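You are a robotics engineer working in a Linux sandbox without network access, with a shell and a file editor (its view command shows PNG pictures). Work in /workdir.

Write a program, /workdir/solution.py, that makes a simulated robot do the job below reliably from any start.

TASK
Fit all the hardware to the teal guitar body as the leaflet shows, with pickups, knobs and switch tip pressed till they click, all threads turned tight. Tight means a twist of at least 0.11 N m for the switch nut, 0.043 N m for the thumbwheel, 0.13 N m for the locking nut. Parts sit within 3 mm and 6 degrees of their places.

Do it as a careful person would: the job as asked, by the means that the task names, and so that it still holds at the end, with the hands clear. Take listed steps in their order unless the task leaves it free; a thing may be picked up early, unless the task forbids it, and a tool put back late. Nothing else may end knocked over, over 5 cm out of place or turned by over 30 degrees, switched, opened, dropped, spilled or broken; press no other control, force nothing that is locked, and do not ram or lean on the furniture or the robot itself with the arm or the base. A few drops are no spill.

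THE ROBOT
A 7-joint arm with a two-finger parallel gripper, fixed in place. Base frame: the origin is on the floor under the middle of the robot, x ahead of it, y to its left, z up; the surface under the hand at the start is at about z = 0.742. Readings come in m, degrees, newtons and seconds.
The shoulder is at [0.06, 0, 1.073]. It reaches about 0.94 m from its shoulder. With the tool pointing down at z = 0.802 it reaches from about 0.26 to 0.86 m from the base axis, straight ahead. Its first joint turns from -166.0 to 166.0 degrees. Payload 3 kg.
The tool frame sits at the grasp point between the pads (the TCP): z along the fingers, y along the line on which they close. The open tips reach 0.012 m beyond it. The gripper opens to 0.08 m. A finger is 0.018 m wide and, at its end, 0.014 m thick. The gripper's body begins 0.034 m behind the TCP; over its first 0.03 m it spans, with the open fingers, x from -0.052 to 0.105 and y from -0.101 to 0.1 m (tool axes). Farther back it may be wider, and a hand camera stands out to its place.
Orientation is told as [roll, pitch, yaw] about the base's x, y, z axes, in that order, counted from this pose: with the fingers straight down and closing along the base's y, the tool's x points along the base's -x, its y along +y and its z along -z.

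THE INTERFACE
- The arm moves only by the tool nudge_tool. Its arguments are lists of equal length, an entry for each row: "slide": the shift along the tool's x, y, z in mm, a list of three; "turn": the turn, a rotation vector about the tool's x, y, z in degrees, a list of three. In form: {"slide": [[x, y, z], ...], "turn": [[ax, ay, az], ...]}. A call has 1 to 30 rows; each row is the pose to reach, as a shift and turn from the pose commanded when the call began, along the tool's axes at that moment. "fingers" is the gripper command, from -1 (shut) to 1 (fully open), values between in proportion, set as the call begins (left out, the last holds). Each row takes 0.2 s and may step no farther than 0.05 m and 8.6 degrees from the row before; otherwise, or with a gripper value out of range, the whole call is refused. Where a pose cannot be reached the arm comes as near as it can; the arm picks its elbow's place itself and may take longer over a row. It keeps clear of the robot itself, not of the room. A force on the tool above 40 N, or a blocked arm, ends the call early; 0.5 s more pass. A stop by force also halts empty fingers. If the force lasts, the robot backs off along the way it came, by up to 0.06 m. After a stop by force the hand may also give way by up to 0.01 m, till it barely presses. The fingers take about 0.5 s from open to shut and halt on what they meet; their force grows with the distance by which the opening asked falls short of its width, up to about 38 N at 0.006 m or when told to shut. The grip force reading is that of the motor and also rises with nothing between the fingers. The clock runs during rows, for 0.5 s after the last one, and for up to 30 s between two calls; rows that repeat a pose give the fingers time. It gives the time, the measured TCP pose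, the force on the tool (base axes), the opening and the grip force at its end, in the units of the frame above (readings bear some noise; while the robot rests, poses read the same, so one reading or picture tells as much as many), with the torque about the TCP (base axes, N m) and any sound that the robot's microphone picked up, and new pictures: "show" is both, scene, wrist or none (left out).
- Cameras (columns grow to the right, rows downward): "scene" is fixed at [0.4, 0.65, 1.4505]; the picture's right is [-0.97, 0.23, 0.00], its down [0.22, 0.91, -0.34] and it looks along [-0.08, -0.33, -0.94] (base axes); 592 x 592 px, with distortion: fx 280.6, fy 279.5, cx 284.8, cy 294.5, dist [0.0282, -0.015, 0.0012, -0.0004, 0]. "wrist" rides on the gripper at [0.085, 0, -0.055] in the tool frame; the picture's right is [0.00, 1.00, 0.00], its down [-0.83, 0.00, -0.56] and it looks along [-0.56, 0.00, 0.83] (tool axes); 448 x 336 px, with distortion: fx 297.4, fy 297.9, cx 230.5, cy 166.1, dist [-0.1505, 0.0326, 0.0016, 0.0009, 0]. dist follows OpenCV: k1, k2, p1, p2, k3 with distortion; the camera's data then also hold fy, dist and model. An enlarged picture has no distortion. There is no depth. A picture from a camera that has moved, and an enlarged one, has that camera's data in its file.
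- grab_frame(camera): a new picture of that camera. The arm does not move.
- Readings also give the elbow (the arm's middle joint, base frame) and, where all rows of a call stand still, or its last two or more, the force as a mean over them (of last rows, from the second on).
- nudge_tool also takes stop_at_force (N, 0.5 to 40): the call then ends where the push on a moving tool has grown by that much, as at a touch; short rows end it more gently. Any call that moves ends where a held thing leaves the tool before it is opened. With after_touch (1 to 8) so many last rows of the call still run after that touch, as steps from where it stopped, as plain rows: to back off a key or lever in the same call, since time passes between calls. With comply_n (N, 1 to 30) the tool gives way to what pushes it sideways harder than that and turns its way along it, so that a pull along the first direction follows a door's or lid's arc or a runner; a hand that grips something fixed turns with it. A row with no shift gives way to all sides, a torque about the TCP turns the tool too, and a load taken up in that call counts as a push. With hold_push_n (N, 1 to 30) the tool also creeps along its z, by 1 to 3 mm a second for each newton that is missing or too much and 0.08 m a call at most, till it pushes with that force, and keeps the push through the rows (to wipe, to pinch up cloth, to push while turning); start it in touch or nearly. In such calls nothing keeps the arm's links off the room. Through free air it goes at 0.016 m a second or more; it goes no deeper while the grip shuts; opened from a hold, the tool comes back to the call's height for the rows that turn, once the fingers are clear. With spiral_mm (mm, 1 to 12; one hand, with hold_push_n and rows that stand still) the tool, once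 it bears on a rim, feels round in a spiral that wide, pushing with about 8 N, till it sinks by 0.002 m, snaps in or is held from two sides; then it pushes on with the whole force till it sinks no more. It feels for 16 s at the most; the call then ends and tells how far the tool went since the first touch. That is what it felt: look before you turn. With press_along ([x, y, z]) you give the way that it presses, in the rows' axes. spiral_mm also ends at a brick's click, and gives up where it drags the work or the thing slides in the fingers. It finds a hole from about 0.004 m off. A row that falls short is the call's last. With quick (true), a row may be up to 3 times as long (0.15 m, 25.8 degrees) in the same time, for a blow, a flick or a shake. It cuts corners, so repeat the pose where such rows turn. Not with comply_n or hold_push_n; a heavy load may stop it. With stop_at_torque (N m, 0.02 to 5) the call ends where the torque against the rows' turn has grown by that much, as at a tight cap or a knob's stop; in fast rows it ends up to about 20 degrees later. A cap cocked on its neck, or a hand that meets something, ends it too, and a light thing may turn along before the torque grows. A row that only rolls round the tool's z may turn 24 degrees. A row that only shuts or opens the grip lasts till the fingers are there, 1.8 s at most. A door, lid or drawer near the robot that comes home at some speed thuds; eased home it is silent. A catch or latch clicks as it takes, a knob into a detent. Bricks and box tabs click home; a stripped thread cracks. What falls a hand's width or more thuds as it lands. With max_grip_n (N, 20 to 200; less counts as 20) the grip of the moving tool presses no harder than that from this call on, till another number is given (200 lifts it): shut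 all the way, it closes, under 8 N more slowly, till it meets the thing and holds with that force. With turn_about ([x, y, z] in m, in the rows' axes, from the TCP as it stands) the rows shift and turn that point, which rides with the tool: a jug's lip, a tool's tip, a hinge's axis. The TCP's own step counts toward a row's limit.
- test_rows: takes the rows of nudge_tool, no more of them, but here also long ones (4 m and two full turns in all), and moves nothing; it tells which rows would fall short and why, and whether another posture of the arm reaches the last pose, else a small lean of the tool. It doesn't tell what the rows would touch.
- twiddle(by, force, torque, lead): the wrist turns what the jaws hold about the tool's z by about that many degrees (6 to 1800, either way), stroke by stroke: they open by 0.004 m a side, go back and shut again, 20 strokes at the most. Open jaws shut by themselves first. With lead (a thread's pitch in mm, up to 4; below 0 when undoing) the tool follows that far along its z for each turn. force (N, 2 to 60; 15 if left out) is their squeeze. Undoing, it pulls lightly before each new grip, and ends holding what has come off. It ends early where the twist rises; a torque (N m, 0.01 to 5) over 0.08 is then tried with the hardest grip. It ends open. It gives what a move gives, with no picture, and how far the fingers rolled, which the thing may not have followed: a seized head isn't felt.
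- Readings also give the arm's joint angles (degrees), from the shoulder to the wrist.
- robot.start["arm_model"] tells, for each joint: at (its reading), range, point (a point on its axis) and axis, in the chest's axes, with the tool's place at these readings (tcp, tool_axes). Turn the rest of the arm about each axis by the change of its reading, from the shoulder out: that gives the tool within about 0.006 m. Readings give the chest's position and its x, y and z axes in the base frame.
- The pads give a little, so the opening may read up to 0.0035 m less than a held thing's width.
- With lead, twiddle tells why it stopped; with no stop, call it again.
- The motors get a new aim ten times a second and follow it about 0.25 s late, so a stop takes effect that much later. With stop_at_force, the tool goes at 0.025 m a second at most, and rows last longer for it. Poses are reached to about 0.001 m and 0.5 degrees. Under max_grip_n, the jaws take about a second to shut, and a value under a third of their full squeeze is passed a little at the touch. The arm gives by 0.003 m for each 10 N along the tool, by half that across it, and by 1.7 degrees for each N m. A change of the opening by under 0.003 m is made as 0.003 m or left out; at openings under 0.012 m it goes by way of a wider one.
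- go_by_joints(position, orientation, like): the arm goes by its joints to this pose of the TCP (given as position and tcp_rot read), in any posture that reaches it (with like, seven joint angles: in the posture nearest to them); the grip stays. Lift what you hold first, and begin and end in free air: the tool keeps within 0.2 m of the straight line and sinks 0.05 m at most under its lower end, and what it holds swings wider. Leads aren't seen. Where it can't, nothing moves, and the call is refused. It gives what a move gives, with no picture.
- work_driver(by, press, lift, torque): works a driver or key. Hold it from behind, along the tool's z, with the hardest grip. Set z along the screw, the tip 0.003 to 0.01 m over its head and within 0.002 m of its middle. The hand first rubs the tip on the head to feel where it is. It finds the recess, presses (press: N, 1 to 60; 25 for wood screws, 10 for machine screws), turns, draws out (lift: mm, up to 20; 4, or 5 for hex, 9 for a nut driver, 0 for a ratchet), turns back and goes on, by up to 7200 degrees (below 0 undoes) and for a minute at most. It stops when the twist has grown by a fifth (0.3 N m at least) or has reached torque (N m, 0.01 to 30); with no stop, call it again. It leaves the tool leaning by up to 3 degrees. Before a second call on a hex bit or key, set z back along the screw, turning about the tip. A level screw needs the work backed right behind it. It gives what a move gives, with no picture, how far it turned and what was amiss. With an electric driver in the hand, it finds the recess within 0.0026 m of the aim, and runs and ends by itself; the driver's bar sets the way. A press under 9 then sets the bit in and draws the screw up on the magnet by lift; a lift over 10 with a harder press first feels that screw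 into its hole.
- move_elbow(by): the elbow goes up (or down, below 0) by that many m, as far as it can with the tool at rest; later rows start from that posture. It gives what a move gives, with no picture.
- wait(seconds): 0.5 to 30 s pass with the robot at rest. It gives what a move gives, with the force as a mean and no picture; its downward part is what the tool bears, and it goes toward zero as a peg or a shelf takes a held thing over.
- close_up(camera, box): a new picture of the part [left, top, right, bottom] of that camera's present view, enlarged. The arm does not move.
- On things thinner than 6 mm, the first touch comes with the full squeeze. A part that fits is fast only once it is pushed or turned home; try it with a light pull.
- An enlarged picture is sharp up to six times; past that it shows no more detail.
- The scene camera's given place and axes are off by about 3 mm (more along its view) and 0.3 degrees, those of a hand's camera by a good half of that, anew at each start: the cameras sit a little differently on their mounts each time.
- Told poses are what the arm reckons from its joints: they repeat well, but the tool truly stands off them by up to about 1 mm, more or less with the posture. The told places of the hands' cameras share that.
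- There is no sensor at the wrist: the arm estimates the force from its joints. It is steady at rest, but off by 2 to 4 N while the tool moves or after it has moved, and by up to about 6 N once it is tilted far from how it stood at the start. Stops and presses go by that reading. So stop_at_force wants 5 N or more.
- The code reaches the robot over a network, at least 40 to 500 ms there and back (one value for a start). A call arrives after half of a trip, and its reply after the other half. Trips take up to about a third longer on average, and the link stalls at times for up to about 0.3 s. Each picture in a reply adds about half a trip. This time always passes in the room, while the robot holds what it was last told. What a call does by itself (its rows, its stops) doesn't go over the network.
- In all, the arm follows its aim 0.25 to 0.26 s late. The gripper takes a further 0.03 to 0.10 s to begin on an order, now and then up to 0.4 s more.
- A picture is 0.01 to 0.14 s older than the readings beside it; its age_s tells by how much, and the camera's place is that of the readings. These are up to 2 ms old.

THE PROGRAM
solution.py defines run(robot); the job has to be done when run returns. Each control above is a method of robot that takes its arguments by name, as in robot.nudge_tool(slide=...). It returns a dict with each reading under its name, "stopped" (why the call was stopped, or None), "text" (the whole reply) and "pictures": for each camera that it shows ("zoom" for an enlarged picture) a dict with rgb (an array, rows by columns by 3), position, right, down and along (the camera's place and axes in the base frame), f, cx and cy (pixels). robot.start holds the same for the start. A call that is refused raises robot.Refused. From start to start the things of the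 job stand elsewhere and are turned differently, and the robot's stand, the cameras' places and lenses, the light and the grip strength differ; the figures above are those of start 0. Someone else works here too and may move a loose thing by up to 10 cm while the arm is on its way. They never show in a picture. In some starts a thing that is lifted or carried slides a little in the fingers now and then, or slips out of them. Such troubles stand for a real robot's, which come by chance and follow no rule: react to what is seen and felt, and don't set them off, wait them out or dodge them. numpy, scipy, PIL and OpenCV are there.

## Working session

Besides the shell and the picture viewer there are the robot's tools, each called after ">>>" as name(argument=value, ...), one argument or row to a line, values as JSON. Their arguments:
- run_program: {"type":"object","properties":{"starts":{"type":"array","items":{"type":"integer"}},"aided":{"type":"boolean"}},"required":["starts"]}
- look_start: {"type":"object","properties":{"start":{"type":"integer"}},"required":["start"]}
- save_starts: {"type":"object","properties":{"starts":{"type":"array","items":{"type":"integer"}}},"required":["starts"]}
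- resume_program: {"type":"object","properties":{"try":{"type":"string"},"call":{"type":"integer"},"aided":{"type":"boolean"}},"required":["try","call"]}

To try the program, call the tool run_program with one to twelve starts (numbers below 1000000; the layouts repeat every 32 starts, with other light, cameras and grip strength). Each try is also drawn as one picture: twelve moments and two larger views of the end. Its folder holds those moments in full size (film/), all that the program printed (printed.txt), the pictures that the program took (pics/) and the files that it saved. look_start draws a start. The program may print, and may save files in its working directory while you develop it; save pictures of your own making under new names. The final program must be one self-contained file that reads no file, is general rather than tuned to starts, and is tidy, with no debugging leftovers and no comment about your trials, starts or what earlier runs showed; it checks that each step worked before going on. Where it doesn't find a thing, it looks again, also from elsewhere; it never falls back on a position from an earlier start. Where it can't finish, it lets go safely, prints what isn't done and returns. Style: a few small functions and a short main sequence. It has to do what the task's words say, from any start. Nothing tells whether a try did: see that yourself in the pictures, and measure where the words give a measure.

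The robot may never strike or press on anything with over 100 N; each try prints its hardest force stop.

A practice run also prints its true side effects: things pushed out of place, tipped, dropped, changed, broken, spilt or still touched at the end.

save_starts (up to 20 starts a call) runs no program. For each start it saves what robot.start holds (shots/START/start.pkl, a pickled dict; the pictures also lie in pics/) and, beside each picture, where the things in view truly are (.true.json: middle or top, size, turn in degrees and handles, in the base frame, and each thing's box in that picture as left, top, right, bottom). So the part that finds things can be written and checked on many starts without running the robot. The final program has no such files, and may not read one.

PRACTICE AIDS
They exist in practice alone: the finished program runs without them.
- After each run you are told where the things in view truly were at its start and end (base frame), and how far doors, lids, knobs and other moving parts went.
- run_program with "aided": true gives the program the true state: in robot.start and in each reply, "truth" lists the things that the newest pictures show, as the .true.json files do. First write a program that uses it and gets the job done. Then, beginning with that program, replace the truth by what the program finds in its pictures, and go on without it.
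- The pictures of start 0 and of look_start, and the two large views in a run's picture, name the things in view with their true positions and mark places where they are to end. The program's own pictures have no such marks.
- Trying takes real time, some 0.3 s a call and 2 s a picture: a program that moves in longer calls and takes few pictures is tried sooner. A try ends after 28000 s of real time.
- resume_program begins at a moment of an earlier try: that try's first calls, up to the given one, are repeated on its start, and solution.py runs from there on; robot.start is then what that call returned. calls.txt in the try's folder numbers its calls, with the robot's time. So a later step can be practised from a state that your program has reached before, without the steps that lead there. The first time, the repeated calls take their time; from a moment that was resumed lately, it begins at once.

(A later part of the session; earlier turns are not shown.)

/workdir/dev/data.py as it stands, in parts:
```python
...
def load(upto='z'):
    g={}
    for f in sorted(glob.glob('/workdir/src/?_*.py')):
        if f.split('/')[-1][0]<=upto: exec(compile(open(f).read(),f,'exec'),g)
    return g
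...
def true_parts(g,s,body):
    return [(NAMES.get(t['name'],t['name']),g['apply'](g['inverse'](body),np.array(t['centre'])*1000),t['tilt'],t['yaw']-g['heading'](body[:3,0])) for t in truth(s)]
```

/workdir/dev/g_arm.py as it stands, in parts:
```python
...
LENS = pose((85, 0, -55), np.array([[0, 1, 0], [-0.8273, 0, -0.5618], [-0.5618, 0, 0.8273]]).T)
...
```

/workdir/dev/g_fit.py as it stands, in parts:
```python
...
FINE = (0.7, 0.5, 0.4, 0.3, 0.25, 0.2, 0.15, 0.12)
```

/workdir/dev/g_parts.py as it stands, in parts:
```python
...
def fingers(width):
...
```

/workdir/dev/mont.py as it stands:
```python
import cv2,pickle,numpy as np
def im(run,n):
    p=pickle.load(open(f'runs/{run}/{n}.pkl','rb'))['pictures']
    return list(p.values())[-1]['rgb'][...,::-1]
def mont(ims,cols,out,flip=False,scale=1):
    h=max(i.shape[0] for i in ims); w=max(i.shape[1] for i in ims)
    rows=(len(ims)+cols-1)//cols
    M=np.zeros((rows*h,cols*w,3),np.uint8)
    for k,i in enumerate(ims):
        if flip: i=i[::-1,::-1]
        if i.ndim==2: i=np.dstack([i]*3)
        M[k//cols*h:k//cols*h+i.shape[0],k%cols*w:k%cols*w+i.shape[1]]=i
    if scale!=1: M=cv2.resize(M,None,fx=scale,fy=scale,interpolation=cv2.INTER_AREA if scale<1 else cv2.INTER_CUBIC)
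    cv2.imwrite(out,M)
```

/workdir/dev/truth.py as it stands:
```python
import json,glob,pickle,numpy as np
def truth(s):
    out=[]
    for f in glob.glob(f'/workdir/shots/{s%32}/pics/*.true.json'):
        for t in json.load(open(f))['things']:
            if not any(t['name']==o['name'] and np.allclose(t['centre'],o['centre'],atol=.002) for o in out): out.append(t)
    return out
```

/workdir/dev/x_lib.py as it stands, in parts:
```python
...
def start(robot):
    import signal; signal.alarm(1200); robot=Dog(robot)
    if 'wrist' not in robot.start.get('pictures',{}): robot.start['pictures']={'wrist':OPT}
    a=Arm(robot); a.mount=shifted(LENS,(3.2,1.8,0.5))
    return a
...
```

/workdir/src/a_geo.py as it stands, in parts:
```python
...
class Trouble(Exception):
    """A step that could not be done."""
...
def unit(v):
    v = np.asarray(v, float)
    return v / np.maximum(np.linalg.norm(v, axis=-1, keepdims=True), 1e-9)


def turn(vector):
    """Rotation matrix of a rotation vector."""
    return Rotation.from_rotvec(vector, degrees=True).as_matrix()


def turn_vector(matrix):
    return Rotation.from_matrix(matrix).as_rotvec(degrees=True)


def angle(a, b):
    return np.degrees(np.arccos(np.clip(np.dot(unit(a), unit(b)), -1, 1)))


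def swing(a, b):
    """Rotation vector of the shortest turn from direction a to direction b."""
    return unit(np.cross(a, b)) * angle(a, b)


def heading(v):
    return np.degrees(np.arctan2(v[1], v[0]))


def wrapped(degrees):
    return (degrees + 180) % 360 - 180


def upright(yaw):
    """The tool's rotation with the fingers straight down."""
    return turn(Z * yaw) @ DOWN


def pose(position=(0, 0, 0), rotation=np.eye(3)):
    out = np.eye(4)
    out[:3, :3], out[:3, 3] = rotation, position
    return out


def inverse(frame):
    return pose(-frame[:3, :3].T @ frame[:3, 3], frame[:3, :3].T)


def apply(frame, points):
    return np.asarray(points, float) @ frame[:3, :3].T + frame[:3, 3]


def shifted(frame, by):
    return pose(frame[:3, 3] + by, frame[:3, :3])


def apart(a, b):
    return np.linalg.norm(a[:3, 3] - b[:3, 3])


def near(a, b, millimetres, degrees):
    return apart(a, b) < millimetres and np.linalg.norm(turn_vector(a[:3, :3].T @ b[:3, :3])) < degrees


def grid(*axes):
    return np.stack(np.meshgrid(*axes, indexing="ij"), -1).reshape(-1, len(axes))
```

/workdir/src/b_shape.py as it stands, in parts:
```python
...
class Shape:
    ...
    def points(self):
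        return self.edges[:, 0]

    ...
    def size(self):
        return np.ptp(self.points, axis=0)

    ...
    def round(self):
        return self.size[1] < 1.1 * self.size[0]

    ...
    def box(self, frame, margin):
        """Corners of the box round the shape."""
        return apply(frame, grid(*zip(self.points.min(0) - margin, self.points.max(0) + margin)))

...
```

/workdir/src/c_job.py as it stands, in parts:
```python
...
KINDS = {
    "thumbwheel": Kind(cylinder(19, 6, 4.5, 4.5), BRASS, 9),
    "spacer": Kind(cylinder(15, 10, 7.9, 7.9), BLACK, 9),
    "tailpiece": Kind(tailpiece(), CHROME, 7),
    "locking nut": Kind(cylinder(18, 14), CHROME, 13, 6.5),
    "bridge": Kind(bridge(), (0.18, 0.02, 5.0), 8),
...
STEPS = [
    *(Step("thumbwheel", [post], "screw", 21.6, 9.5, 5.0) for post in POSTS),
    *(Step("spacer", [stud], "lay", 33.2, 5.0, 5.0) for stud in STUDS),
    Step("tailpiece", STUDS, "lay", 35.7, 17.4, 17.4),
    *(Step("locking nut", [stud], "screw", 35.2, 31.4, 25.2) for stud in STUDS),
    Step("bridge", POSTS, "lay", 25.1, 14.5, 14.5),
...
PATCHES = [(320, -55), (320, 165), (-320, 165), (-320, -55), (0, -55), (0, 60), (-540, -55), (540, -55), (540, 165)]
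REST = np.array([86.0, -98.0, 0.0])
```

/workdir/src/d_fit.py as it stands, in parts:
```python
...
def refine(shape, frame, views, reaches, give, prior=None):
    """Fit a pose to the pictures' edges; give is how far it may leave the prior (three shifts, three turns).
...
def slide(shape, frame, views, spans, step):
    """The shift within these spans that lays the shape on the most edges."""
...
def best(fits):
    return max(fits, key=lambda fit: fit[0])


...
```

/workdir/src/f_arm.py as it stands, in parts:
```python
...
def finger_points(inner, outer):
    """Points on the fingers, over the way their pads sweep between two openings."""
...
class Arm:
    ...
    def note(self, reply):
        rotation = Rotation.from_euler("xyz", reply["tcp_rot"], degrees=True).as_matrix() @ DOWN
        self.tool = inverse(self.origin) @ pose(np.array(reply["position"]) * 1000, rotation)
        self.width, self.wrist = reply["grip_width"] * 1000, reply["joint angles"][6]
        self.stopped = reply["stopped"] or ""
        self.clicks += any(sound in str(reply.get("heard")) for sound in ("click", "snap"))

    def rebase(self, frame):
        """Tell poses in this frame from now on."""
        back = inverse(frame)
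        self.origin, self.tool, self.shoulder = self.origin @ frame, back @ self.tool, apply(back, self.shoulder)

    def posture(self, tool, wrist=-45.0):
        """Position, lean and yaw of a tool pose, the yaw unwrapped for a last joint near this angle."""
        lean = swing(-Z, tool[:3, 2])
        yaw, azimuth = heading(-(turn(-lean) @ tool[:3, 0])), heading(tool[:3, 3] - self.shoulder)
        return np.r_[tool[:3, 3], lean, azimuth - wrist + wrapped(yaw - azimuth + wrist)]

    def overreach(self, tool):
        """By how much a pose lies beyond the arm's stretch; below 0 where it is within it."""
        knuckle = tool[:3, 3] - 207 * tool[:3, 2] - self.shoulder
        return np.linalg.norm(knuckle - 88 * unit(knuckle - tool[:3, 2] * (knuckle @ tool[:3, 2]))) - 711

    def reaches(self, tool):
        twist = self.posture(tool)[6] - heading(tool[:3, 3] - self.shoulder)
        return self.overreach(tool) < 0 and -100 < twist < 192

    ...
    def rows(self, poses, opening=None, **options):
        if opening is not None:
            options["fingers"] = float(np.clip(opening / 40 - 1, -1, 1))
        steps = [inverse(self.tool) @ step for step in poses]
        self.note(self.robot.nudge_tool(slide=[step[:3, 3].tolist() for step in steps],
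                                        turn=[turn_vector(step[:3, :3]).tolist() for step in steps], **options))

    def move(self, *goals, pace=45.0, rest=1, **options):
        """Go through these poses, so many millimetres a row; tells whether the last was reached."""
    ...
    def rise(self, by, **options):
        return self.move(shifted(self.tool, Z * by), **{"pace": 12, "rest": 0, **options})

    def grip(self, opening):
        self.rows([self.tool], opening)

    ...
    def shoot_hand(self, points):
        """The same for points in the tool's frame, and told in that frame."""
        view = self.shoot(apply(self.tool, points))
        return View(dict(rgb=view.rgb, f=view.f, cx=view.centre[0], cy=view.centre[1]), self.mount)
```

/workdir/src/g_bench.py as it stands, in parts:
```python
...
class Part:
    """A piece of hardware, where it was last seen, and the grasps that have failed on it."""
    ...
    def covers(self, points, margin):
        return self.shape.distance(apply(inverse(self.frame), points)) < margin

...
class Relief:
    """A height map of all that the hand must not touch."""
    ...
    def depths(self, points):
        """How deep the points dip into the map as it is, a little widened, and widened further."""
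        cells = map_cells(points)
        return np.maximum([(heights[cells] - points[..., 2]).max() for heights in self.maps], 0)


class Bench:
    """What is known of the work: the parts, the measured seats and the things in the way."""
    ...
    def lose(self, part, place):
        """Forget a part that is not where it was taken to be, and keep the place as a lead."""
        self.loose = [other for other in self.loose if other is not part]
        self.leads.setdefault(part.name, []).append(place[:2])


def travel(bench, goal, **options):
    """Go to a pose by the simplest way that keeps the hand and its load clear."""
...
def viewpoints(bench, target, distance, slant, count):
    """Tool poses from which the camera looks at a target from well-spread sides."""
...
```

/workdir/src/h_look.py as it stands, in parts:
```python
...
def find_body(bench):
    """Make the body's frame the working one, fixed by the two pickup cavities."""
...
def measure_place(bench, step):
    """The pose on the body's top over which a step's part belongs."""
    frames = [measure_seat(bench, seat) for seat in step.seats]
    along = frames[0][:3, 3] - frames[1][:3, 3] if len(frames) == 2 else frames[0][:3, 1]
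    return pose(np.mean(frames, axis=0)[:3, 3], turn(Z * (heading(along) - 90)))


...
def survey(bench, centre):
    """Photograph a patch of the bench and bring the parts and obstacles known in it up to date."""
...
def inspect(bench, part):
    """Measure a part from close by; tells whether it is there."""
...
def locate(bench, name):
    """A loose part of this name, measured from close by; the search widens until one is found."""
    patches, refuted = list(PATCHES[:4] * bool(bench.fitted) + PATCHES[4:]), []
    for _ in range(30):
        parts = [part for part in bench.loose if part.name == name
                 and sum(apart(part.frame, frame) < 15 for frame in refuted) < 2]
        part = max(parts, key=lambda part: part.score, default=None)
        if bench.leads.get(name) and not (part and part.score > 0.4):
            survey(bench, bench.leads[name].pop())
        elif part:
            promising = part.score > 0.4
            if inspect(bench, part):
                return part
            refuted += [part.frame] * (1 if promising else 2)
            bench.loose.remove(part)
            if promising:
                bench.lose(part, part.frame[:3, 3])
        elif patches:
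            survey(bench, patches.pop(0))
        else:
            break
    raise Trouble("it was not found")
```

```bash
cd /workdir/src; cat > i_grasp.py <<'E'


# ---------------------------------------------------------------- picking up and setting down

MOST_LEAN = 48


def laid(rotation, up):
    """A long part's axes, renamed so that z is whichever of its four long sides faces most nearly this way."""
    return max((rotation @ turn(Y * roll) for roll in (0, 90, 180, 270)), key=lambda axes: axes[:, 2] @ up)


def grasp_options(part):
    """Tool poses that would grasp a part, and what is awkward about each, the least awkward first."""
    if part.shape.round:
        axes = turn(Z * heading(part.frame[:3, 2])) @ turn(Y * part.tilt)
        spins, slides = [(spin, 0) for spin in range(0, 360, 15)], (0, -3, 3)
    else:
        axes = laid(part.frame[:3, :3], Z)
        spins = [(spin + skew, abs(skew) + spin % 180 / 5) for spin in range(0, 360, 90) for skew in (0, -15, 15, -30, 30)]
        slides = np.array([0, -0.15, 0.15, -0.3, 0.3]) * part.shape.size[1]
    spin, pitch, roll = grid(range(len(spins)), range(-180, 180, 9), (0, -11, 11, -22, 22, -33, 33)).T
    spin, skew = np.array(spins)[spin].T
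    rotations = axes @ Rotation.from_euler("ZYX", np.c_[spin, 180 + pitch, roll], degrees=True).as_matrix()
    lean = np.degrees(np.arccos(np.clip(-rotations[:, 2, 2], -1, 1)))
    left_over = np.maximum(np.abs(pitch) - MOST_LEAN, 0)
    topples = left_over > np.degrees(np.arctan2(part.shape.size[0], part.shape.size[2])) - 12
    awkward = 0.25 * lean + 1.5 * np.abs(roll) + skew + 25 * (pitch != 0) + 0.5 * left_over + 30 * topples
    options = []
    for k in np.nonzero(lean < 46)[0]:
        depth = min(part.kind.lift, 9) if pitch[k] and part.shape.round else part.kind.lift
        for along in slides:
            for extra in (0, -1.5, 1.2):
                cost = awkward[k] + 2 * abs(extra) + 0.5 * abs(along) + 25 * (along != 0 and pitch[k] == 0)
                options.append((cost, k, (along, 0, depth + extra)))
    for cost, k, offset in sorted(options):
        yield cost, pose(part.frame[:3, 3] - rotations[k] @ offset, rotations[k])


def in_fingers(part, tool):
    """The pose in the tool's frame that a part takes as the pads close on it."""
    held = inverse(tool) @ part.frame
    if part.shape.round:
        align = swing(held[:3, 2], held[:3, 2] * (1, 0, 1))
    else:
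        across = held[:3, np.abs(held[1, :3]).argmax()]
        align = swing(across, Y * np.sign(across[1]))
    return pose(held[:3, 3] * (1, 0, 1), turn(align) @ held[:3, :3])


def up_in_hand(part):
    """The load's direction that is to point up when it is set down, in the tool's frame."""
    return part.frame[:3, 2] if part.shape.round else laid(part.frame[:3, :3], -Z)[:, 2]


def plan_grasp(bench, part):
    """The least awkward grasp that is within reach and clear of other things: its pose and the opening for it."""
    arm, relief, plans = bench.arm, Relief(bench, part), [(np.inf, None, None)]
    cloud = apply(part.frame, part.shape.points[::3])
    for cost, tool in grasp_options(part):
        if cost > plans[-1][0]:
            break
        if not arm.reaches(tool):
            continue
        local = apply(inverse(tool), cloud)
        between = local[(np.abs(local[:, 0]) < 10) & (local[:, 2] < 14), 1]
        if len(between) < 3 or np.ptp(between) > 72 or local[:, 2].min() < -28:
            continue
        tool, width = tool @ pose(Y * (between.min() + between.max()) / 2), np.ptp(between)
        hand = apply(tool, np.r_[PALM, finger_points(width - 2, width + 7)])
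        cost += relief.depths(np.r_[hand, hand[::3] - tool[:3, 2] * 25]) @ (12, 3, 0.4)
        cost += 0.3 * max(arm.overreach(tool) + 20, 0) + 0.005 * abs(arm.posture(tool)[6] - 90)
        cost += 20 * sum(near(tool, failed, 8, 25) for failed in part.failed)
        if part.shape.round and part.tilt > 50:
            lean = swing(Z, -part.frame[:3, 2] @ tool[:3, :3])
            down = turn(unit(lean) * min(np.linalg.norm(lean), MOST_LEAN)) @ Z
            cost += 4 * max((finger_points(0, 0) @ down).max() - (local @ down).max(), 0)
        if cost < plans[-1][0]:
            plans.append((cost, tool, width + 7))
    if plans[-1][0] > 400:
        raise Trouble("it lies where the hand cannot take it")
    return plans[-1][1:]


def holding(bench):
    """Whether the fingers still hold the load; if they don't, it is noted as lost here."""
    arm, part = bench.arm, bench.load
    if part and arm.width < 0.6 * np.ptp(apply(part.frame, part.shape.points)[:, 1]):
        bench.lose(part, arm.tool[:3, 3])
        bench.load = None
    return bench.load is not None


def release(bench):
    arm, part = bench.arm, bench.load
    part.frame, part.failed, bench.load = arm.tool @ part.frame, [], None
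    arm.grip(arm.width + 8)


def pick(bench, part):
    """Grasp a part and lift it; tells whether it came."""
    arm = bench.arm
    bench.clutter = bench.clutter[~part.covers(bench.clutter, 4)]
    tool, opening = plan_grasp(bench, part)
    part.failed.append(tool)
    if not travel(bench, tool @ pose(-Z * 35), opening=opening):
        return False
    if arm.move(tool @ pose(-Z * 12), pace=10, stop_at_force=9):
        arm.move(tool, pace=3, stop_at_force=8)
    if apart(arm.tool, tool) < 2.5:
        held = in_fingers(part, arm.tool)
        arm.grip(0)
        if -4 < arm.width - np.ptp(apply(held, part.shape.points)[:, 1]) < 2:
            bench.loose.remove(part)
            part.frame, bench.load = held, part
            arm.rise(35)
            return holding(bench)
        arm.grip(opening)
    arm.move(tool @ pose(-Z * 35), pace=12)
    return False


def measure_load(bench):
    """Look how the load sits between the fingers."""
    part, fits = bench.load, []
    view = bench.arm.shoot_hand(part.shape.box(part.frame, 6))
    for pitch in (0, -12, 12, -25, 25):
        guess = pose(part.frame[:3, 3], turn(Y * pitch) @ part.frame[:3, :3])
        guess = slide(part.shape, guess, [view], (4.5, 0, 4.5), 0.6)
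        support, frame = refine(part.shape, guess, [view], FINE, (2, 0.3, 2, 2, 8, 2), part.frame)
        fits.append((support - 0.01 * apart(frame, part.frame) - 0.002 * angle(frame[:3, 2], part.frame[:3, 2]), frame))
    part.frame = best(fits + [(0.2, part.frame)])[1]


def held_plainly(part):
    """Whether the load sits upright and centred in the fingers, ready to be fitted."""
    (along, _, depth), square = part.frame[:3, 3], part.shape.round or abs(part.frame[1, 0]) > 0.9
    return (square and angle(part.frame[:3, 2], -Z) < 10 and abs(along) < 2 + part.shape.size[1] / 15
            and -2.5 < depth - part.kind.lift < 4)


def resting_pose(bench):
    """The tool pose that stands the load on the free place, as upright as the hand can lean."""
    part, outward = bench.load, heading(REST - bench.arm.shoulder)
    rotations = [upright(180)] + [turn(Z * outward) @ turn(-Y * lean) @ upright(yaw)
                                  for lean in range(0, MOST_LEAN + 1, 3) for yaw in (0, 180)]
    rotation = min(rotations, key=lambda rotation: max(angle(rotation @ up_in_hand(part), Z), 3))
    lowest = (np.r_[apply(part.frame, part.shape.points), finger_points(0, 0)] @ rotation[2]).min()
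    return pose(REST - rotation @ part.frame[:3, 3] * (1, 1, 0) - Z * lowest, rotation)


def set_down(bench):
    """Put the load down on the free place of the body's top."""
    arm, part = bench.arm, bench.load
    travel(bench, shifted(resting_pose(bench), Z * 30))
    if not holding(bench):
        return
    measure_load(bench)
    goal = resting_pose(bench)
    arm.move(shifted(goal, Z * 7), pace=8)
    arm.move(shifted(goal, -Z * 8), pace=1.5, stop_at_force=6)
    release(bench)
    arm.rise(40)
    if part.tilt < 45:
        part.frame = pose(REST + Z * part.shape.size[2] / 2, turn(swing(part.frame[:3, 2], Z)) @ part.frame[:3, :3])
    bench.loose.append(part)


def topple(bench, part):
    """Tip a long part that lies on its side over its lower edge, with a finger at each of its ends."""
    arm, (_, core, radius, low, high) = bench.arm, part.shape.blocks[0]
    behind = unit(np.cross(part.frame[:3, 1], Z))
    behind *= np.copysign(1, behind @ part.frame[:3, 2])
    corners = apply(part.frame, grid((-core[0] - radius, core[0] + radius), [0], (low, high)))
    edge = corners[(corners @ (behind + Z)).argmin()]
    lever, axis = behind * np.ptp(corners @ behind) + Z * 0.72 * np.ptp(corners[:, 2]), np.cross(behind, Z)
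    rotation = upright(heading(behind) % 180)
    arc = [pose(edge + turn(axis * tip) @ lever + behind * 8.5 + Z * 10.5, rotation) for tip in range(0, 61, 12)]
    travel(bench, shifted(arc[0], behind * 3 + Z * 30), opening=min(part.shape.size[1] - 22, 80))
    if arm.move(shifted(arc[0], behind * 3), pace=4, stop_at_force=8):
        arm.move(*arc, pace=4, stop_at_force=15)
        part.frame = pose(edge, turn(axis * 90)) @ shifted(part.frame, -edge)
    arm.rise(35)


def fetch(bench, name):
    """Get a part into a plain grasp, by way of the free place if it lies badly."""
    for _ in range(10):
        part = locate(bench, name)
        if not part.shape.round and part.tilt > 55 and apart(part.frame, pose(REST)) < 40:
            topple(bench, part)
        elif pick(bench, part):
            if held_plainly(part):
                return part
            set_down(bench)
    raise Trouble("it could not be picked up")
E
cat > j_fit.py <<'E'


# ---------------------------------------------------------------- fitting

TWIST = 0.19  # N m, more than any of the threads needs
TURNS = 6  # from a thread's start to its end
FEELERS = [np.zeros(3)] + [turn(Z * 137 * k) @ X * (0.7 + 0.15 * k) for k in range(7)]


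def over(part, place, height):
    """The tool pose that holds the load upright at this height over its place."""
    rotation = turn(swing(upright(90) @ part.frame[:3, 2], Z)) @ upright(90)
    if not part.shape.round:
        askew = wrapped(2 * (heading(place[:3, 1]) - heading(rotation @ part.frame[:3, 1]))) / 2
        rotation = turn(Z * askew) @ rotation
    return pose(place[:3, 3] + Z * height - rotation @ part.frame[:3, 3], rotation)


def lower(bench, step, place):
    """Bring the load down onto its seat, feeling round if it lands on the rim; tells whether it went on."""
    arm, part = bench.arm, bench.load
    travel(bench, over(part, place, step.over + 14))
    for feeler in FEELERS:
        if not holding(bench):
            return False
        measure_load(bench)
        if not held_plainly(part):
            return False
        aim = shifted(place, feeler)
        arm.move(over(part, aim, step.over + 7), pace=8)
        arm.move(over(part, aim, step.over + 2.5), pace=4)
        for force in (7, 14):
            arm.move(over(part, aim, step.touch - (1 if step.action == "lay" else 6)), pace=2, stop_at_force=force)
            height = (arm.tool @ part.frame)[2, 3] - place[2, 3]
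            if height < step.touch + 1.8:
                return holding(bench)
            if height > step.over - 2:
                break
        arm.move(over(part, aim, step.over + 10), pace=6)
    return False


def press(arm, clicks):
    """Press down until there is one more click than counted; tells whether it came."""
    for force in (20, 30):
        if arm.clicks == clicks:
            arm.move(shifted(arm.tool, -Z * 22), pace=1.5, stop_at_force=force)
    return arm.clicks > clicks


def push(bench, part):
    """Press a part home with the shut fingertips; tells whether it clicked."""
    top = part.frame[:3, 3] + Z * part.shape.size[2] / 2
    travel(bench, pose(top + Z * 45, upright(90)), opening=0)
    bench.arm.move(pose(top + Z * 18, upright(90)), pace=8)
    return press(bench.arm, bench.arm.clicks)


def screw(arm, step, place, height):
    """Run a threaded part down in long strokes, then tighten it; tells whether the twist was reached."""
    kind, pitch = KINDS[step.name], (step.touch - step.home) / TURNS
    width = kind.shape.size[0]

    def centre(height, yaw):
        arm.move(pose(place[:3, 3] + Z * (height + kind.lift), upright(yaw)), pace=8, opening=width + 9)

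    centre(height, 90)
    for _ in range(int((height - step.home) / pitch * 360 / 285)):
        arm.roll(-185 - arm.wrist, 0, width + 9)
        arm.rows([pose(place[:3, 3] + Z * (height + kind.lift), upright(arm.posture(arm.tool)[6]))])
        arm.roll(285, pitch * 285 / 360, width - 4)
        height -= pitch * 285 / 360
    arm.roll(-45 - arm.wrist, 0, width + 9)
    for _ in range(4):
        centre(step.home + 0.7, 135)
        arm.note(arm.robot.twiddle(by=480, force=15, torque=TWIST, lead=pitch))
        if "torque asked" in arm.stopped:
            return True
    return False


def finish(bench, step, place, part, fast):
    """Fasten a part that sits on its seat, unless it is fast already, and look whether it is home."""
    height = step.touch
    for _ in range(3):
        if not fast:
            fast = screw(bench.arm, step, place, height) if step.action == "screw" else push(bench, part)
        bench.arm.rise(40)
        part.frame, part.score = shifted(place, Z * (step.home if fast else height)), 1
        if not inspect(bench, part):
            if fast and step.action != "lay":
                return True
            bench.lose(part, place[:3, 3])
            return False
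        x, y, height = part.frame[:3, 3] - place[:3, 3]
        if fast and np.hypot(x, y) < 2.5 and height < step.home + 2 and part.tilt < 6:
            return True
        if step.action == "lay" or np.hypot(x, y) > 2.5 or part.tilt > 15:
            bench.loose.append(part)
            return False
        fast = False
    raise Trouble("it would not go home")


def assemble(bench, step):
    """Do one step of the leaflet."""
    arm, place = bench.arm, measure_place(bench, step)
    for _ in range(6):
        part, clicks = fetch(bench, step.name), arm.clicks
        if lower(bench, step, place):
            fast = press(arm, clicks) if step.action == "press" else step.action == "lay"
            release(bench)
            if finish(bench, step, place, part, fast):
                return bench.fitted.append(part)
        elif holding(bench):
            set_down(bench)
    raise Trouble("it would not go onto its place")


def withdraw(bench):
    """Put down what is held and take the hand clear."""
    if holding(bench):
        set_down(bench)
    travel(bench, pose((0, -120, 200), upright(90)))


def run(robot):
    bench = Bench(robot)
    try:
        find_body(bench)
    except Trouble as trouble:
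        return print(f"Nothing is fitted: {trouble}.")
    try:
        for centre in PATCHES[:4]:
            survey(bench, centre)
        for step in STEPS:
            assemble(bench, step)
        print("All the hardware is fitted.")
    except (Trouble, robot.Refused) as trouble:
        left = [step.name for step in STEPS[len(bench.fitted):]]
        print(f"Stopped at the {left[0]}: {trouble}. Not fitted: {', '.join(left)}.")
    withdraw(bench)
E
python3 - <<'E'
s=open('h_look.py').read()
s=s.replace("part = max(parts, key=lambda part: part.score, default=None)","part = max(parts, key=lambda part: part.score + (apart(part.frame, pose(REST)) < 40), default=None)")
open('h_look.py','w').write(s)
s=open('c_job.py').read()
s=s.replace("REST = np.array([86.0, -98.0, 0.0])","REST = np.array([72.0, -100.0, 0.0])")
open('c_job.py','w').write(s)
E
cat > ../dev/t13.py <<'E'
# planner on the true layouts
import time,types
from data import *
g=load(); globals().update(g)
B=pickle.load(open('/workdir/dev/bodies.pkl','rb'))
def fake(s):
    st=pickle.load(open(f'/workdir/shots/{s}/start.pkl','rb')); b=Bench(types.SimpleNamespace(start=st)); body=B[s].copy(); body[2,3]=784; b.arm.rebase(body); return b,body
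if __name__=='__main__':
  for s in map(int,sys.argv[1:]):
    b,body=fake(s)
    for n,p,tilt,yaw in true_parts(g,s,body):
        if n in KINDS: b.loose.append(Part(n,pose(p,turn(Z*yaw)@turn(Y*tilt if KINDS[n].shape.round or tilt>20 else X*0)),1))
    out=[]
    for part in b.loose:
        t=time.time()
        try: tool,op=plan_grasp(b,part)
        except Trouble: out.append(f'{part.name} FAIL'); continue
        t=time.time()-t; G=inverse(tool)@part.frame; hand=apply(tool,np.r_[PALM,finger_points(op-9,op)]); d=Relief(b,part).depths(hand)
        h=Part(part.name,in_fingers(part,tool),1); nv=len(viewpoints(b,part.frame[:3,3],150+part.shape.size[1]/4,33,2))
        vp=viewpoints(b,part.frame[:3,3],150+part.shape.size[1]/4,33,2); sep=angle(*[apply(v,LENS[:3,3])-part.frame[:3,3] for v in vp]) if len(vp)==2 else 0
        mis=np.linalg.norm(turn_vector(h.frame[:3,:3].T@G[:3,:3]))
        if (not held_plainly(h) and part.name!='switch tip') or d[1]>0 or t>1.5 or sep<35 or mis>1: out.append(f'{part.name}({part.tilt:.0f}) lean {angle(tool[:3,2],-Z):.0f} hand {angle(G[:3,2],-Z):.0f} mis {mis:.0f} {G[:3,3].round()} w{op:.0f} d{d.round(1)} sep{sep:.0f} {t:.1f}s')
    sv=[[round(angle(apply(v,LENS[:3,3])-(*c,-31),apply(w,LENS[:3,3])-(*c,-31))) for v,w in zip(V,V[1:])] for c in PATCHES[:4] for V in [viewpoints(b,np.array((*c,-31.)),385,24,4)]]
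    print(s,sv,*out,sep='\n    ')
E
cd ../dev; export OMP_NUM_THREADS=1; python3 t13.py $(seq 0 15) > /tmp/o1 2>&1 & python3 /workdir/dev/t13.py $(seq 16 31) >/tmp/o2 2>&1; wait; cat /tmp/o1 /tmp/o2
```

```text
0
    [[33, 33, 33], [29, 33, 41], [29, 29, 46], [29, 33, 38]]
    small ring(0) lean 11 hand 11 mis 11 [  0. -38.  10.] w15 d[0. 0. 0.] sep45 0.1s
    large ring(0) lean 11 hand 11 mis 11 [  0. -46.  10.] w15 d[0. 0. 0.] sep45 0.1s
    neck pickup(0) lean 9 hand 9 mis 0 [ 0.  0. 17.] w75 d[0. 0. 0.] sep45 0.1s
1
    [[33, 33, 33], [29, 33, 41], [23, 33, 46], [29, 33, 38]]
    small ring(0) lean 11 hand 11 mis 11 [  0. -38.  10.] w15 d[0. 0. 0.] sep45 0.1s
    bridge(90) lean 0 hand 90 mis 0 [0. 0. 8.] w20 d[0. 0. 0.] sep45 0.1s
    neck pickup(0) lean 27 hand 27 mis 15 [ 0.  0. 17.] w78 d[0. 0. 0.] sep51 0.2s
    locking nut(0) lean 22 hand 22 mis 22 [-0. -1. 14.] w27 d[0.7 0.7 0.7] sep45 1.8s
2
    [[33, 33, 33], [29, 33, 41], [23, 33, 46], [33, 29, 33]]
    small ring(0) lean 11 hand 11 mis 11 [  0. -38.  10.] w15 d[0. 0. 0.] sep45 0.1s
    large ring(0) lean 11 hand 11 mis 11 [  0. -46.  10.] w15 d[0. 0. 0.] sep45 0.1s
    bridge(0) lean 0 hand 0 mis 30 [ 0. -1.  8.] w64 d[0. 0. 0.] sep45 0.1s
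    spacer(0) lean 21 hand 21 mis 10 [ 3.  0. 10.] w23 d[ 0.   7.5 12.1] sep45 4.1s
    neck pickup(0) lean 0 hand 0 mis 0 [ 0.  0. 17.] w75 d[0. 0. 0.] sep45 0.1s
    bridge pickup(0) lean 18 hand 18 mis 15 [-26.  25.  17.] w33 d[0.  0.  8.6] sep45 0.3s
    locking nut(87) lean 33 hand 54 mis 0 [0. 0. 9.] w25 d[0. 0. 0.] sep45 0.0s
    locking nut(90) lean 9 hand 81 mis 0 [0. 0. 9.] w25 d[0. 0. 0.] sep45 0.1s
3
    [[33, 33, 33], [29, 33, 41], [29, 29, 46], [29, 33, 38]]
    small ring(0) lean 11 hand 11 mis 11 [  0. -38.  10.] w15 d[0. 0. 0.] sep45 0.1s
    large ring(0) lean 11 hand 11 mis 11 [  0. -46.  10.] w15 d[0. 0. 0.] sep45 0.1s
    tailpiece(25) lean 29 hand 54 mis 0 [-15.   0.   8.] w64 d[0. 0. 0.] sep45 0.1s
    neck pickup(0) lean 11 hand 11 mis 11 [ 0.  2. 17.] w36 d[0. 0. 0.] sep45 0.1s
    locking nut FAIL
4
    [[33, 33, 33], [29, 33, 41], [29, 29, 46], [29, 33, 38]]
    small ring(0) lean 11 hand 11 mis 11 [  0. -38.  10.] w15 d[0. 0. 0.] sep45 0.1s
    large ring(0) lean 11 hand 11 mis 11 [  0. -46.  10.] w15 d[0. 0. 0.] sep45 0.1s
    spacer(90) lean 18 hand 72 mis 0 [ 0. -0. 10.] w22 d[0.  0.  5.6] sep45 0.1s
    spacer(0) lean 9 hand 9 mis 0 [-3.  0.  9.] w22 d[0. 0. 0.] sep65 0.3s
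    neck pickup(0) lean 11 hand 11 mis 11 [ 0. -2. 17.] w36 d[0. 0. 0.] sep45 0.1s
    bridge pickup(0) lean 0 hand 0 mis 15 [-0.  0. 17.] w48 d[0. 0. 0.] sep45 0.1s
5
    [[33, 33, 33], [29, 33, 41], [23, 33, 46], [29, 33, 38]]
    small ring(0) lean 11 hand 11 mis 11 [  0. -38.  10.] w15 d[0. 0. 0.] sep45 0.1s
    large ring(0) lean 11 hand 11 mis 11 [  0. -46.  10.] w15 d[0. 0. 0.] sep45 0.1s
    spacer(0) lean 18 hand 18 mis 0 [ 0.  0. 10.] w22 d[0. 0. 0.] sep56 0.3s
    neck pickup(0) lean 9 hand 9 mis 0 [-0. -0. 17.] w75 d[0. 0. 0.] sep45 0.1s
    bridge pickup(0) lean 22 hand 22 mis 22 [ 0. -7. 18.] w62 d[0.4 0.4 0.4] sep45 0.2s
    switch tip(90) lean 27 hand 65 mis 10 [-3.  0. 10.] w20 d[ 0.7  0.7 13.8] sep65 0.8s
6
    [[33, 33, 33], [29, 33, 41], [29, 18, 18], [29, 33, 38]]
    small ring(0) lean 11 hand 11 mis 11 [  0. -38.  10.] w15 d[0. 0. 0.] sep45 0.1s
    large ring(0) lean 11 hand 11 mis 11 [  0. -46.  10.] w15 d[0. 0. 0.] sep45 0.1s
    neck pickup(0) lean 0 hand 0 mis 0 [ 0.  0. 17.] w75 d[0. 0. 0.] sep45 0.1s
    bridge pickup(0) lean 22 hand 22 mis 22 [ 0. -7. 18.] w62 d[0. 0. 0.] sep45 0.1s
    switch tip(90) lean 31 hand 64 mis 5 [-3. -0. 10.] w19 d[0.  0.  2.7] sep45 0.3s
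7
    [[33, 33, 33], [29, 33, 41], [18, 18, 48], [33, 29, 33]]
    small ring(0) lean 11 hand 11 mis 11 [ -0. -38.  10.] w15 d[0. 0. 0.] sep45 0.1s
    large ring(0) lean 11 hand 11 mis 11 [  0. -46.  10.] w15 d[0. 0. 0.] sep45 0.1s
    neck pickup(0) lean 36 hand 36 mis 0 [ 0.  0. 17.] w37 d[0. 0. 0.] sep45 0.2s
    switch tip(90) lean 14 hand 82 mis 5 [-3. -0. 10.] w19 d[2. 2. 2.] sep45 1.9s
    locking nut(87) lean 33 hand 54 mis 0 [-0.  0.  9.] w25 d[0. 0. 0.] sep45 0.0s
8
    [[33, 33, 33], [29, 33, 41], [29, 29, 46], [29, 33, 38]]
    small ring(0) lean 11 hand 11 mis 11 [  0. -38.  10.] w15 d[0. 0. 0.] sep45 0.1s
    large ring(0) lean 11 hand 11 mis 11 [  0. -46.  10.] w15 d[0. 0. 0.] sep45 0.1s
    bridge(0) lean 27 hand 27 mis 0 [0. 0. 9.] w20 d[0.1 3.1 7.3] sep45 0.4s
    spacer(0) lean 27 hand 27 mis 0 [3. 0. 9.] w22 d[0.  0.  6.2] sep45 0.4s
    neck pickup(0) lean 11 hand 11 mis 11 [-0. -2. 17.] w74 d[0. 0. 0.] sep45 0.1s
    switch tip(90) lean 27 hand 63 mis 0 [-3.  0. 10.] w17 d[0.  3.8 3.8] sep45 0.2s
9
    [[33, 33, 33], [29, 33, 41], [23, 33, 46], [29, 33, 38]]
    small ring(0) lean 11 hand 11 mis 11 [ 0. 38. 10.] w15 d[0. 0. 0.] sep45 0.1s
    large ring(0) lean 0 hand 0 mis 0 [ 0.  0. 11.] w56 d[0.  0.3 3.3] sep45 0.1s
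    neck pickup(0) lean 0 hand 0 mis 0 [ 0.  0. 17.] w75 d[ 0.  0. 11.] sep45 0.1s
    bridge pickup(0) lean 0 hand 0 mis 15 [ 0. -0. 17.] w48 d[0. 0. 0.] sep45 0.1s
10
    [[33, 33, 33], [29, 33, 41], [23, 33, 46], [29, 33, 38]]
    small ring(0) lean 11 hand 11 mis 11 [  0. -38.  10.] w15 d[0. 0. 0.] sep45 0.1s
    large ring(0) lean 11 hand 11 mis 11 [  0. -46.  10.] w15 d[0. 0. 0.] sep45 0.1s
    neck pickup(0) lean 0 hand 0 mis 0 [ 0.  0. 17.] w75 d[0. 0. 0.] sep45 0.1s
    bridge pickup(0) lean 0 hand 0 mis 15 [ 0. -0. 17.] w48 d[0. 0. 0.] sep45 0.1s
11
    [[33, 33, 33], [29, 33, 41], [18, 23, 18], [29, 33, 38]]
    small ring(0) lean 11 hand 11 mis 11 [  0. -38.  10.] w15 d[0. 0. 0.] sep45 0.1s
    large ring(0) lean 11 hand 11 mis 11 [  0. -46.  10.] w15 d[0. 0. 0.] sep45 0.1s
    neck pickup(0) lean 0 hand 0 mis 0 [ 0.  0. 17.] w75 d[0. 0. 0.] sep45 0.1s
12
    [[33, 33, 33], [29, 33, 41], [29, 29, 46], [29, 33, 38]]
    small ring(0) lean 11 hand 11 mis 11 [  0. -38.  10.] w15 d[0. 0. 0.] sep45 0.1s
    large ring(0) lean 11 hand 11 mis 11 [  0. -46.  10.] w15 d[0. 0. 0.] sep45 0.1s
    bridge(90) lean 0 hand 90 mis 0 [0. 0. 8.] w20 d[0.  0.  9.4] sep45 0.1s
    tailpiece(0) lean 0 hand 0 mis 15 [-15. -18.   7.] w71 d[ 0.   0.  10.1] sep45 0.2s
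    neck pickup(0) lean 0 hand 0 mis 0 [ 0.  0. 17.] w75 d[0. 0. 0.] sep45 0.1s
    bridge pickup(0) lean 45 hand 45 mis 0 [ 0.  0. 17.] w42 d[0. 0. 0.] sep45 0.2s
13
    [[33, 33, 33], [29, 33, 41], [29, 29, 46], [29, 33, 38]]
    small ring(0) lean 11 hand 11 mis 11 [  0. -38.  10.] w15 d[0. 0. 0.] sep45 0.1s
    large ring(0) lean 11 hand 11 mis 11 [  0. -46.  10.] w15 d[0. 0. 0.] sep45 0.1s
    neck pickup(0) lean 22 hand 22 mis 22 [ 0. -0. 17.] w60 d[0. 0. 0.] sep45 0.1s
    locking nut(0) lean 18 hand 18 mis 0 [-3.  0. 10.] w25 d[0. 0. 0.] sep45 0.4s
14
    [[33, 33, 33], [29, 33, 41], [29, 29, 46], [29, 33, 38]]
    small ring(0) lean 11 hand 11 mis 11 [ -0. -38.  10.] w15 d[0. 0. 0.] sep45 0.1s
    large ring(0) lean 11 hand 11 mis 11 [  0. -46.  10.] w15 d[0. 0. 0.] sep45 0.1s
    neck pickup(0) lean 0 hand 0 mis 0 [ 0.  0. 17.] w75 d[ 0.  0. 12.] sep45 0.1s
    bridge pickup(0) lean 27 hand 27 mis 15 [-25. -30.  17.] w22 d[0. 0. 0.] sep45 0.2s
    volume knob(90) lean 36 hand 54 mis 0 [-0.  0.  9.] w32 d[0. 0. 0.] sep45 0.0s
15
    [[33, 33, 33], [29, 33, 41], [29, 29, 46], [29, 33, 38]]
    small ring(0) lean 11 hand 11 mis 11 [  0. -38.  10.] w15 d[0. 0. 0.] sep45 0.1s
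    large ring(0) lean 11 hand 11 mis 11 [  0. -46.  10.] w15 d[0. 0. 0.] sep45 0.1s
    spacer(90) lean 18 hand 72 mis 0 [-3.  0.  9.] w22 d[0. 0. 0.] sep45 0.1s
    neck pickup(0) lean 11 hand 11 mis 11 [ 0. -2. 17.] w74 d[0. 0. 0.] sep45 0.1s
    locking nut(0) lean 18 hand 18 mis 0 [-3.  0.  9.] w25 d[ 0.   0.  15.3] sep45 0.4s
    locking nut(0) lean 11 hand 11 mis 11 [ 0. -0. 13.] w26 d[0.  0.  1.4] sep60 0.1s
16
    [[33, 33, 33], [29, 33, 41], [29, 29, 46], [29, 33, 38]]
    small ring(0) lean 11 hand 11 mis 11 [  0. -38.  10.] w15 d[0. 0. 0.] sep45 0.1s
    large ring(0) lean 11 hand 11 mis 11 [  0. -46.  10.] w15 d[0. 0. 0.] sep45 0.1s
    spacer(0) lean 27 hand 27 mis 0 [ 3. -0.  9.] w22 d[0. 0. 0.] sep45 0.6s
    neck pickup(0) lean 22 hand 22 mis 22 [-0. -0. 17.] w60 d[0. 0. 0.] sep45 0.1s
    bridge pickup(0) lean 22 hand 22 mis 22 [ 0.  7. 18.] w62 d[0. 0. 0.] sep45 0.1s
    volume knob(0) lean 18 hand 18 mis 0 [-0. -0.  9.] w32 d[0. 0. 0.] sep63 0.1s
17
    [[33, 33, 33], [29, 33, 41], [23, 33, 46], [29, 33, 38]]
    small ring(0) lean 11 hand 11 mis 11 [  0. -38.  10.] w15 d[0. 0. 0.] sep45 0.1s
    large ring(0) lean 11 hand 11 mis 11 [  0. -46.  10.] w15 d[0. 0. 0.] sep45 0.1s
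    tailpiece(24) lean 24 hand 0 mis 30 [ 0. -1.  7.] w74 d[0. 0. 0.] sep45 0.1s
    neck pickup(0) lean 27 hand 27 mis 15 [-20.  21.  17.] w26 d[ 0.   0.  71.6] sep45 1.1s
    locking nut(0) lean 18 hand 18 mis 0 [ 0. -0.  9.] w25 d[0. 0. 0.] sep45 0.3s
18
    [[33, 33, 33], [29, 33, 41], [18, 23, 18], [29, 33, 38]]
    small ring(0) lean 11 hand 11 mis 11 [  0. -38.  10.] w15 d[0. 0. 0.] sep45 0.1s
    large ring(0) lean 11 hand 11 mis 11 [  0. -46.  10.] w15 d[0. 0. 0.] sep45 0.1s
    neck pickup(0) lean 45 hand 45 mis 30 [-0.  0. 17.] w77 d[0. 0. 0.] sep51 0.6s
    locking nut(0) lean 34 hand 34 mis 19 [ 3.  0. 10.] w28 d[5.8 5.8 5.8] sep45 3.9s
19
    [[33, 33, 33], [29, 33, 41], [18, 23, 18], [29, 33, 38]]
    small ring(0) lean 11 hand 11 mis 11 [  0. -38.  10.] w15 d[0. 0. 0.] sep45 0.1s
    large ring(0) lean 11 hand 11 mis 11 [  0. -46.  10.] w15 d[0. 0. 0.] sep45 0.1s
    spacer(0) lean 29 hand 29 mis 10 [ 3.  0. 10.] w23 d[3. 3. 3.] sep45 4.7s
    neck pickup(0) lean 0 hand 0 mis 0 [ 0. -0. 17.] w75 d[0. 0. 0.] sep45 0.1s
    bridge pickup(0) lean 28 hand 28 mis 22 [-26. -29.  17.] w34 d[0. 0. 0.] sep45 1.3s
20
    [[33, 33, 33], [29, 33, 41], [23, 33, 46], [33, 29, 33]]
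    small ring(0) lean 11 hand 11 mis 11 [  0. -38.  10.] w15 d[0. 0. 0.] sep45 0.1s
    large ring(0) lean 11 hand 11 mis 11 [  0. -46.  10.] w15 d[0. 0. 0.] sep45 0.1s
    neck pickup(0) lean 27 hand 27 mis 30 [ 0. -0. 17.] w77 d[0.  0.  4.2] sep45 0.7s
21
    [[33, 33, 33], [29, 33, 41], [29, 29, 46], [29, 33, 38]]
    small ring(0) lean 11 hand 11 mis 11 [  0. -38.  10.] w15 d[0. 0. 0.] sep45 0.1s
    large ring(0) lean 11 hand 11 mis 11 [  0. -46.  10.] w15 d[0. 0. 0.] sep45 0.1s
    spacer(0) lean 27 hand 27 mis 0 [-0.  0. 10.] w22 d[0.2 0.2 0.2] sep51 0.6s
    neck pickup(0) lean 0 hand 0 mis 0 [-0.  0. 17.] w75 d[0. 0. 0.] sep45 0.1s
    bridge pickup(0) lean 29 hand 29 mis 14 [-26. -34.  17.] w21 d[0. 0. 0.] sep51 0.9s
    switch tip(90) lean 23 hand 68 mis 14 [ 0. -0. 10.] w21 d[0. 0. 0.] sep45 1.1s
22
    [[33, 33, 33], [29, 33, 41], [29, 29, 46], [29, 33, 38]]
    small ring(0) lean 11 hand 11 mis 11 [  0. -38.  10.] w15 d[0. 0. 0.] sep45 0.1s
    large ring(0) lean 11 hand 11 mis 11 [  0. -46.  10.] w15 d[0. 0. 0.] sep45 0.1s
    bridge(0) lean 0 hand 0 mis 15 [26. 37.  8.] w9 d[0. 0. 0.] sep45 0.3s
    neck pickup(0) lean 42 hand 42 mis 33 [20. 15. 18.] w41 d[ 5.2  9.6 23. ] sep48 2.3s
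    bridge pickup(0) lean 21 hand 21 mis 11 [13. -6. 18.] w79 d[0. 0. 0.] sep45 0.2s
23
    [[33, 33, 33], [29, 33, 41], [23, 33, 46], [29, 33, 38]]
    small ring(0) lean 11 hand 11 mis 11 [ 0. 38. 10.] w15 d[0. 0. 0.] sep45 0.1s
    bridge(0) lean 9 hand 9 mis 15 [-13. -17.   9.] w59 d[0. 0. 0.] sep45 0.2s
    neck pickup(0) lean 27 hand 27 mis 30 [-10.   8.  17.] w47 d[ 0.  0. 29.] sep45 1.9s
    volume knob(85) lean 22 hand 63 mis 0 [-0.  0.  9.] w32 d[0. 0. 0.] sep45 0.1s
24
    [[33, 33, 33], [29, 33, 41], [29, 18, 18], [29, 33, 38]]
    small ring(0) lean 11 hand 11 mis 11 [  0. -38.  10.] w15 d[0. 0. 0.] sep45 0.1s
    large ring(0) lean 11 hand 11 mis 11 [  0. -46.  10.] w15 d[0. 0. 0.] sep45 0.1s
    neck pickup(0) lean 18 hand 18 mis 0 [-0. -0. 17.] w75 d[0. 0. 0.] sep45 0.1s
    locking nut(87) lean 24 hand 63 mis 0 [0. 0. 9.] w25 d[0. 0. 0.] sep45 0.1s
25
    [[33, 33, 33], [29, 23, 46], [29, 33, 41], [29, 33, 38]]
    small ring(0) lean 11 hand 11 mis 11 [  0. -38.  10.] w15 d[0. 0. 0.] sep45 0.1s
    large ring(0) lean 11 hand 11 mis 11 [  0. -46.  10.] w15 d[0. 0. 0.] sep45 0.1s
    bridge(0) lean 21 hand 21 mis 21 [13.  9.  9.] w49 d[0.1 0.1 0.1] sep45 0.9s
    neck pickup(0) lean 0 hand 0 mis 0 [ 0.  0. 17.] w75 d[0. 0. 0.] sep45 0.1s
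    bridge pickup(0) lean 9 hand 9 mis 15 [-26. -20.  17.] w46 d[0. 0. 0.] sep45 0.3s
    locking nut(0) lean 11 hand 11 mis 11 [ 0.  0. 13.] w26 d[0. 0. 0.] sep45 0.1s
26
    [[33, 33, 33], [29, 33, 41], [29, 29, 46], [29, 33, 38]]
    small ring(0) lean 11 hand 11 mis 11 [  0. -38.  10.] w15 d[0. 0. 0.] sep45 0.1s
    large ring(0) lean 11 hand 11 mis 11 [  0. -46.  10.] w15 d[0. 0. 0.] sep45 0.1s
    bridge(0) lean 27 hand 27 mis 15 [ 0. -1.  9.] w26 d[0.1 0.1 0.1] sep45 0.4s
    spacer(0) lean 27 hand 27 mis 0 [3. 0. 9.] w22 d[0. 0. 0.] sep45 0.3s
    neck pickup(0) lean 22 hand 22 mis 22 [-0. -0. 17.] w60 d[0. 0. 0.] sep45 0.1s
    locking nut(87) lean 33 hand 54 mis 0 [0. 0. 9.] w25 d[0. 0. 0.] sep45 0.0s
27
    [[33, 33, 33], [29, 33, 41], [18, 18, 48], [33, 29, 33]]
    small ring(0) lean 11 hand 11 mis 11 [  0. -38.  10.] w15 d[0. 0. 0.] sep45 0.1s
    large ring(0) lean 11 hand 11 mis 11 [  0. -46.  10.] w15 d[0. 0. 0.] sep45 0.1s
    bridge(0) lean 0 hand 0 mis 30 [ 0. -1.  8.] w65 d[0. 0. 0.] sep45 0.1s
    spacer FAIL
    neck pickup(0) lean 22 hand 22 mis 22 [ 0. -3. 18.] w54 d[0.  0.  2.6] sep51 0.2s
    locking nut(130) lean 31 hand 99 mis 0 [0. 0. 9.] w25 d[0.  0.  2.5] sep45 0.1s
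28
    [[33, 33, 33], [29, 33, 41], [23, 33, 46], [29, 33, 38]]
    small ring(0) lean 11 hand 11 mis 11 [  0. -38.  10.] w15 d[0. 0. 0.] sep45 0.1s
    large ring(0) lean 11 hand 11 mis 11 [  0. -46.  10.] w15 d[0. 0. 0.] sep45 0.1s
    spacer(43) lean 12 hand 36 mis 0 [0. 0. 9.] w22 d[ 0.   0.  21.2] sep45 0.3s
29
    [[33, 33, 33], [29, 33, 41], [23, 33, 46], [33, 29, 33]]
    small ring(0) lean 11 hand 11 mis 11 [  0. -38.  10.] w15 d[0. 0. 0.] sep45 0.1s
    large ring(0) lean 11 hand 11 mis 11 [  0. -46.  10.] w15 d[0. 0. 0.] sep45 0.1s
    neck pickup(0) lean 0 hand 0 mis 0 [ 0.  0. 17.] w75 d[0. 0. 0.] sep45 0.1s
    bridge pickup(0) lean 9 hand 9 mis 15 [-25.  19.  17.] w47 d[0.  0.  2.6] sep51 0.2s
30
    [[33, 33, 33], [29, 33, 41], [18, 18, 48], [29, 33, 38]]
    small ring(0) lean 11 hand 11 mis 11 [  0. -38.  10.] w15 d[0. 0. 0.] sep45 0.1s
    large ring(0) lean 11 hand 11 mis 11 [  0. -46.  10.] w15 d[0. 0. 0.] sep45 0.1s
    bridge(90) lean 0 hand 90 mis 0 [0. 0. 8.] w20 d[0. 0. 0.] sep45 0.1s
    neck pickup(0) lean 11 hand 11 mis 32 [ 0. -1. 17.] w79 d[0.  0.  5.7] sep45 0.3s
    bridge pickup(0) lean 22 hand 22 mis 22 [ 0.  5. 17.] w39 d[0. 0. 0.] sep45 0.2s
31
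    [[33, 33, 33], [29, 33, 41], [29, 29, 46], [29, 33, 38]]
    small ring(0) lean 11 hand 11 mis 11 [  0. -38.  10.] w15 d[0. 0. 0.] sep45 0.1s
    large ring(0) lean 11 hand 11 mis 11 [  0. -46.  10.] w15 d[0. 0. 0.] sep45 0.1s
    tailpiece(0) lean 0 hand 0 mis 15 [-15.  18.   7.] w71 d[0. 0. 0.] sep45 0.2s
    neck pickup(0) lean 0 hand 0 mis 0 [ 0.  0. 17.] w75 d[0. 0. 0.] sep45 0.1s
    bridge pickup(0) lean 11 hand 11 mis 11 [-0. -2. 17.] w41 d[0. 0. 0.] sep45 0.1s
    volume knob(31) lean 20 hand 11 mis 11 [-0.  0. 10.] w34 d[0. 0. 0.] sep45 0.1s
```

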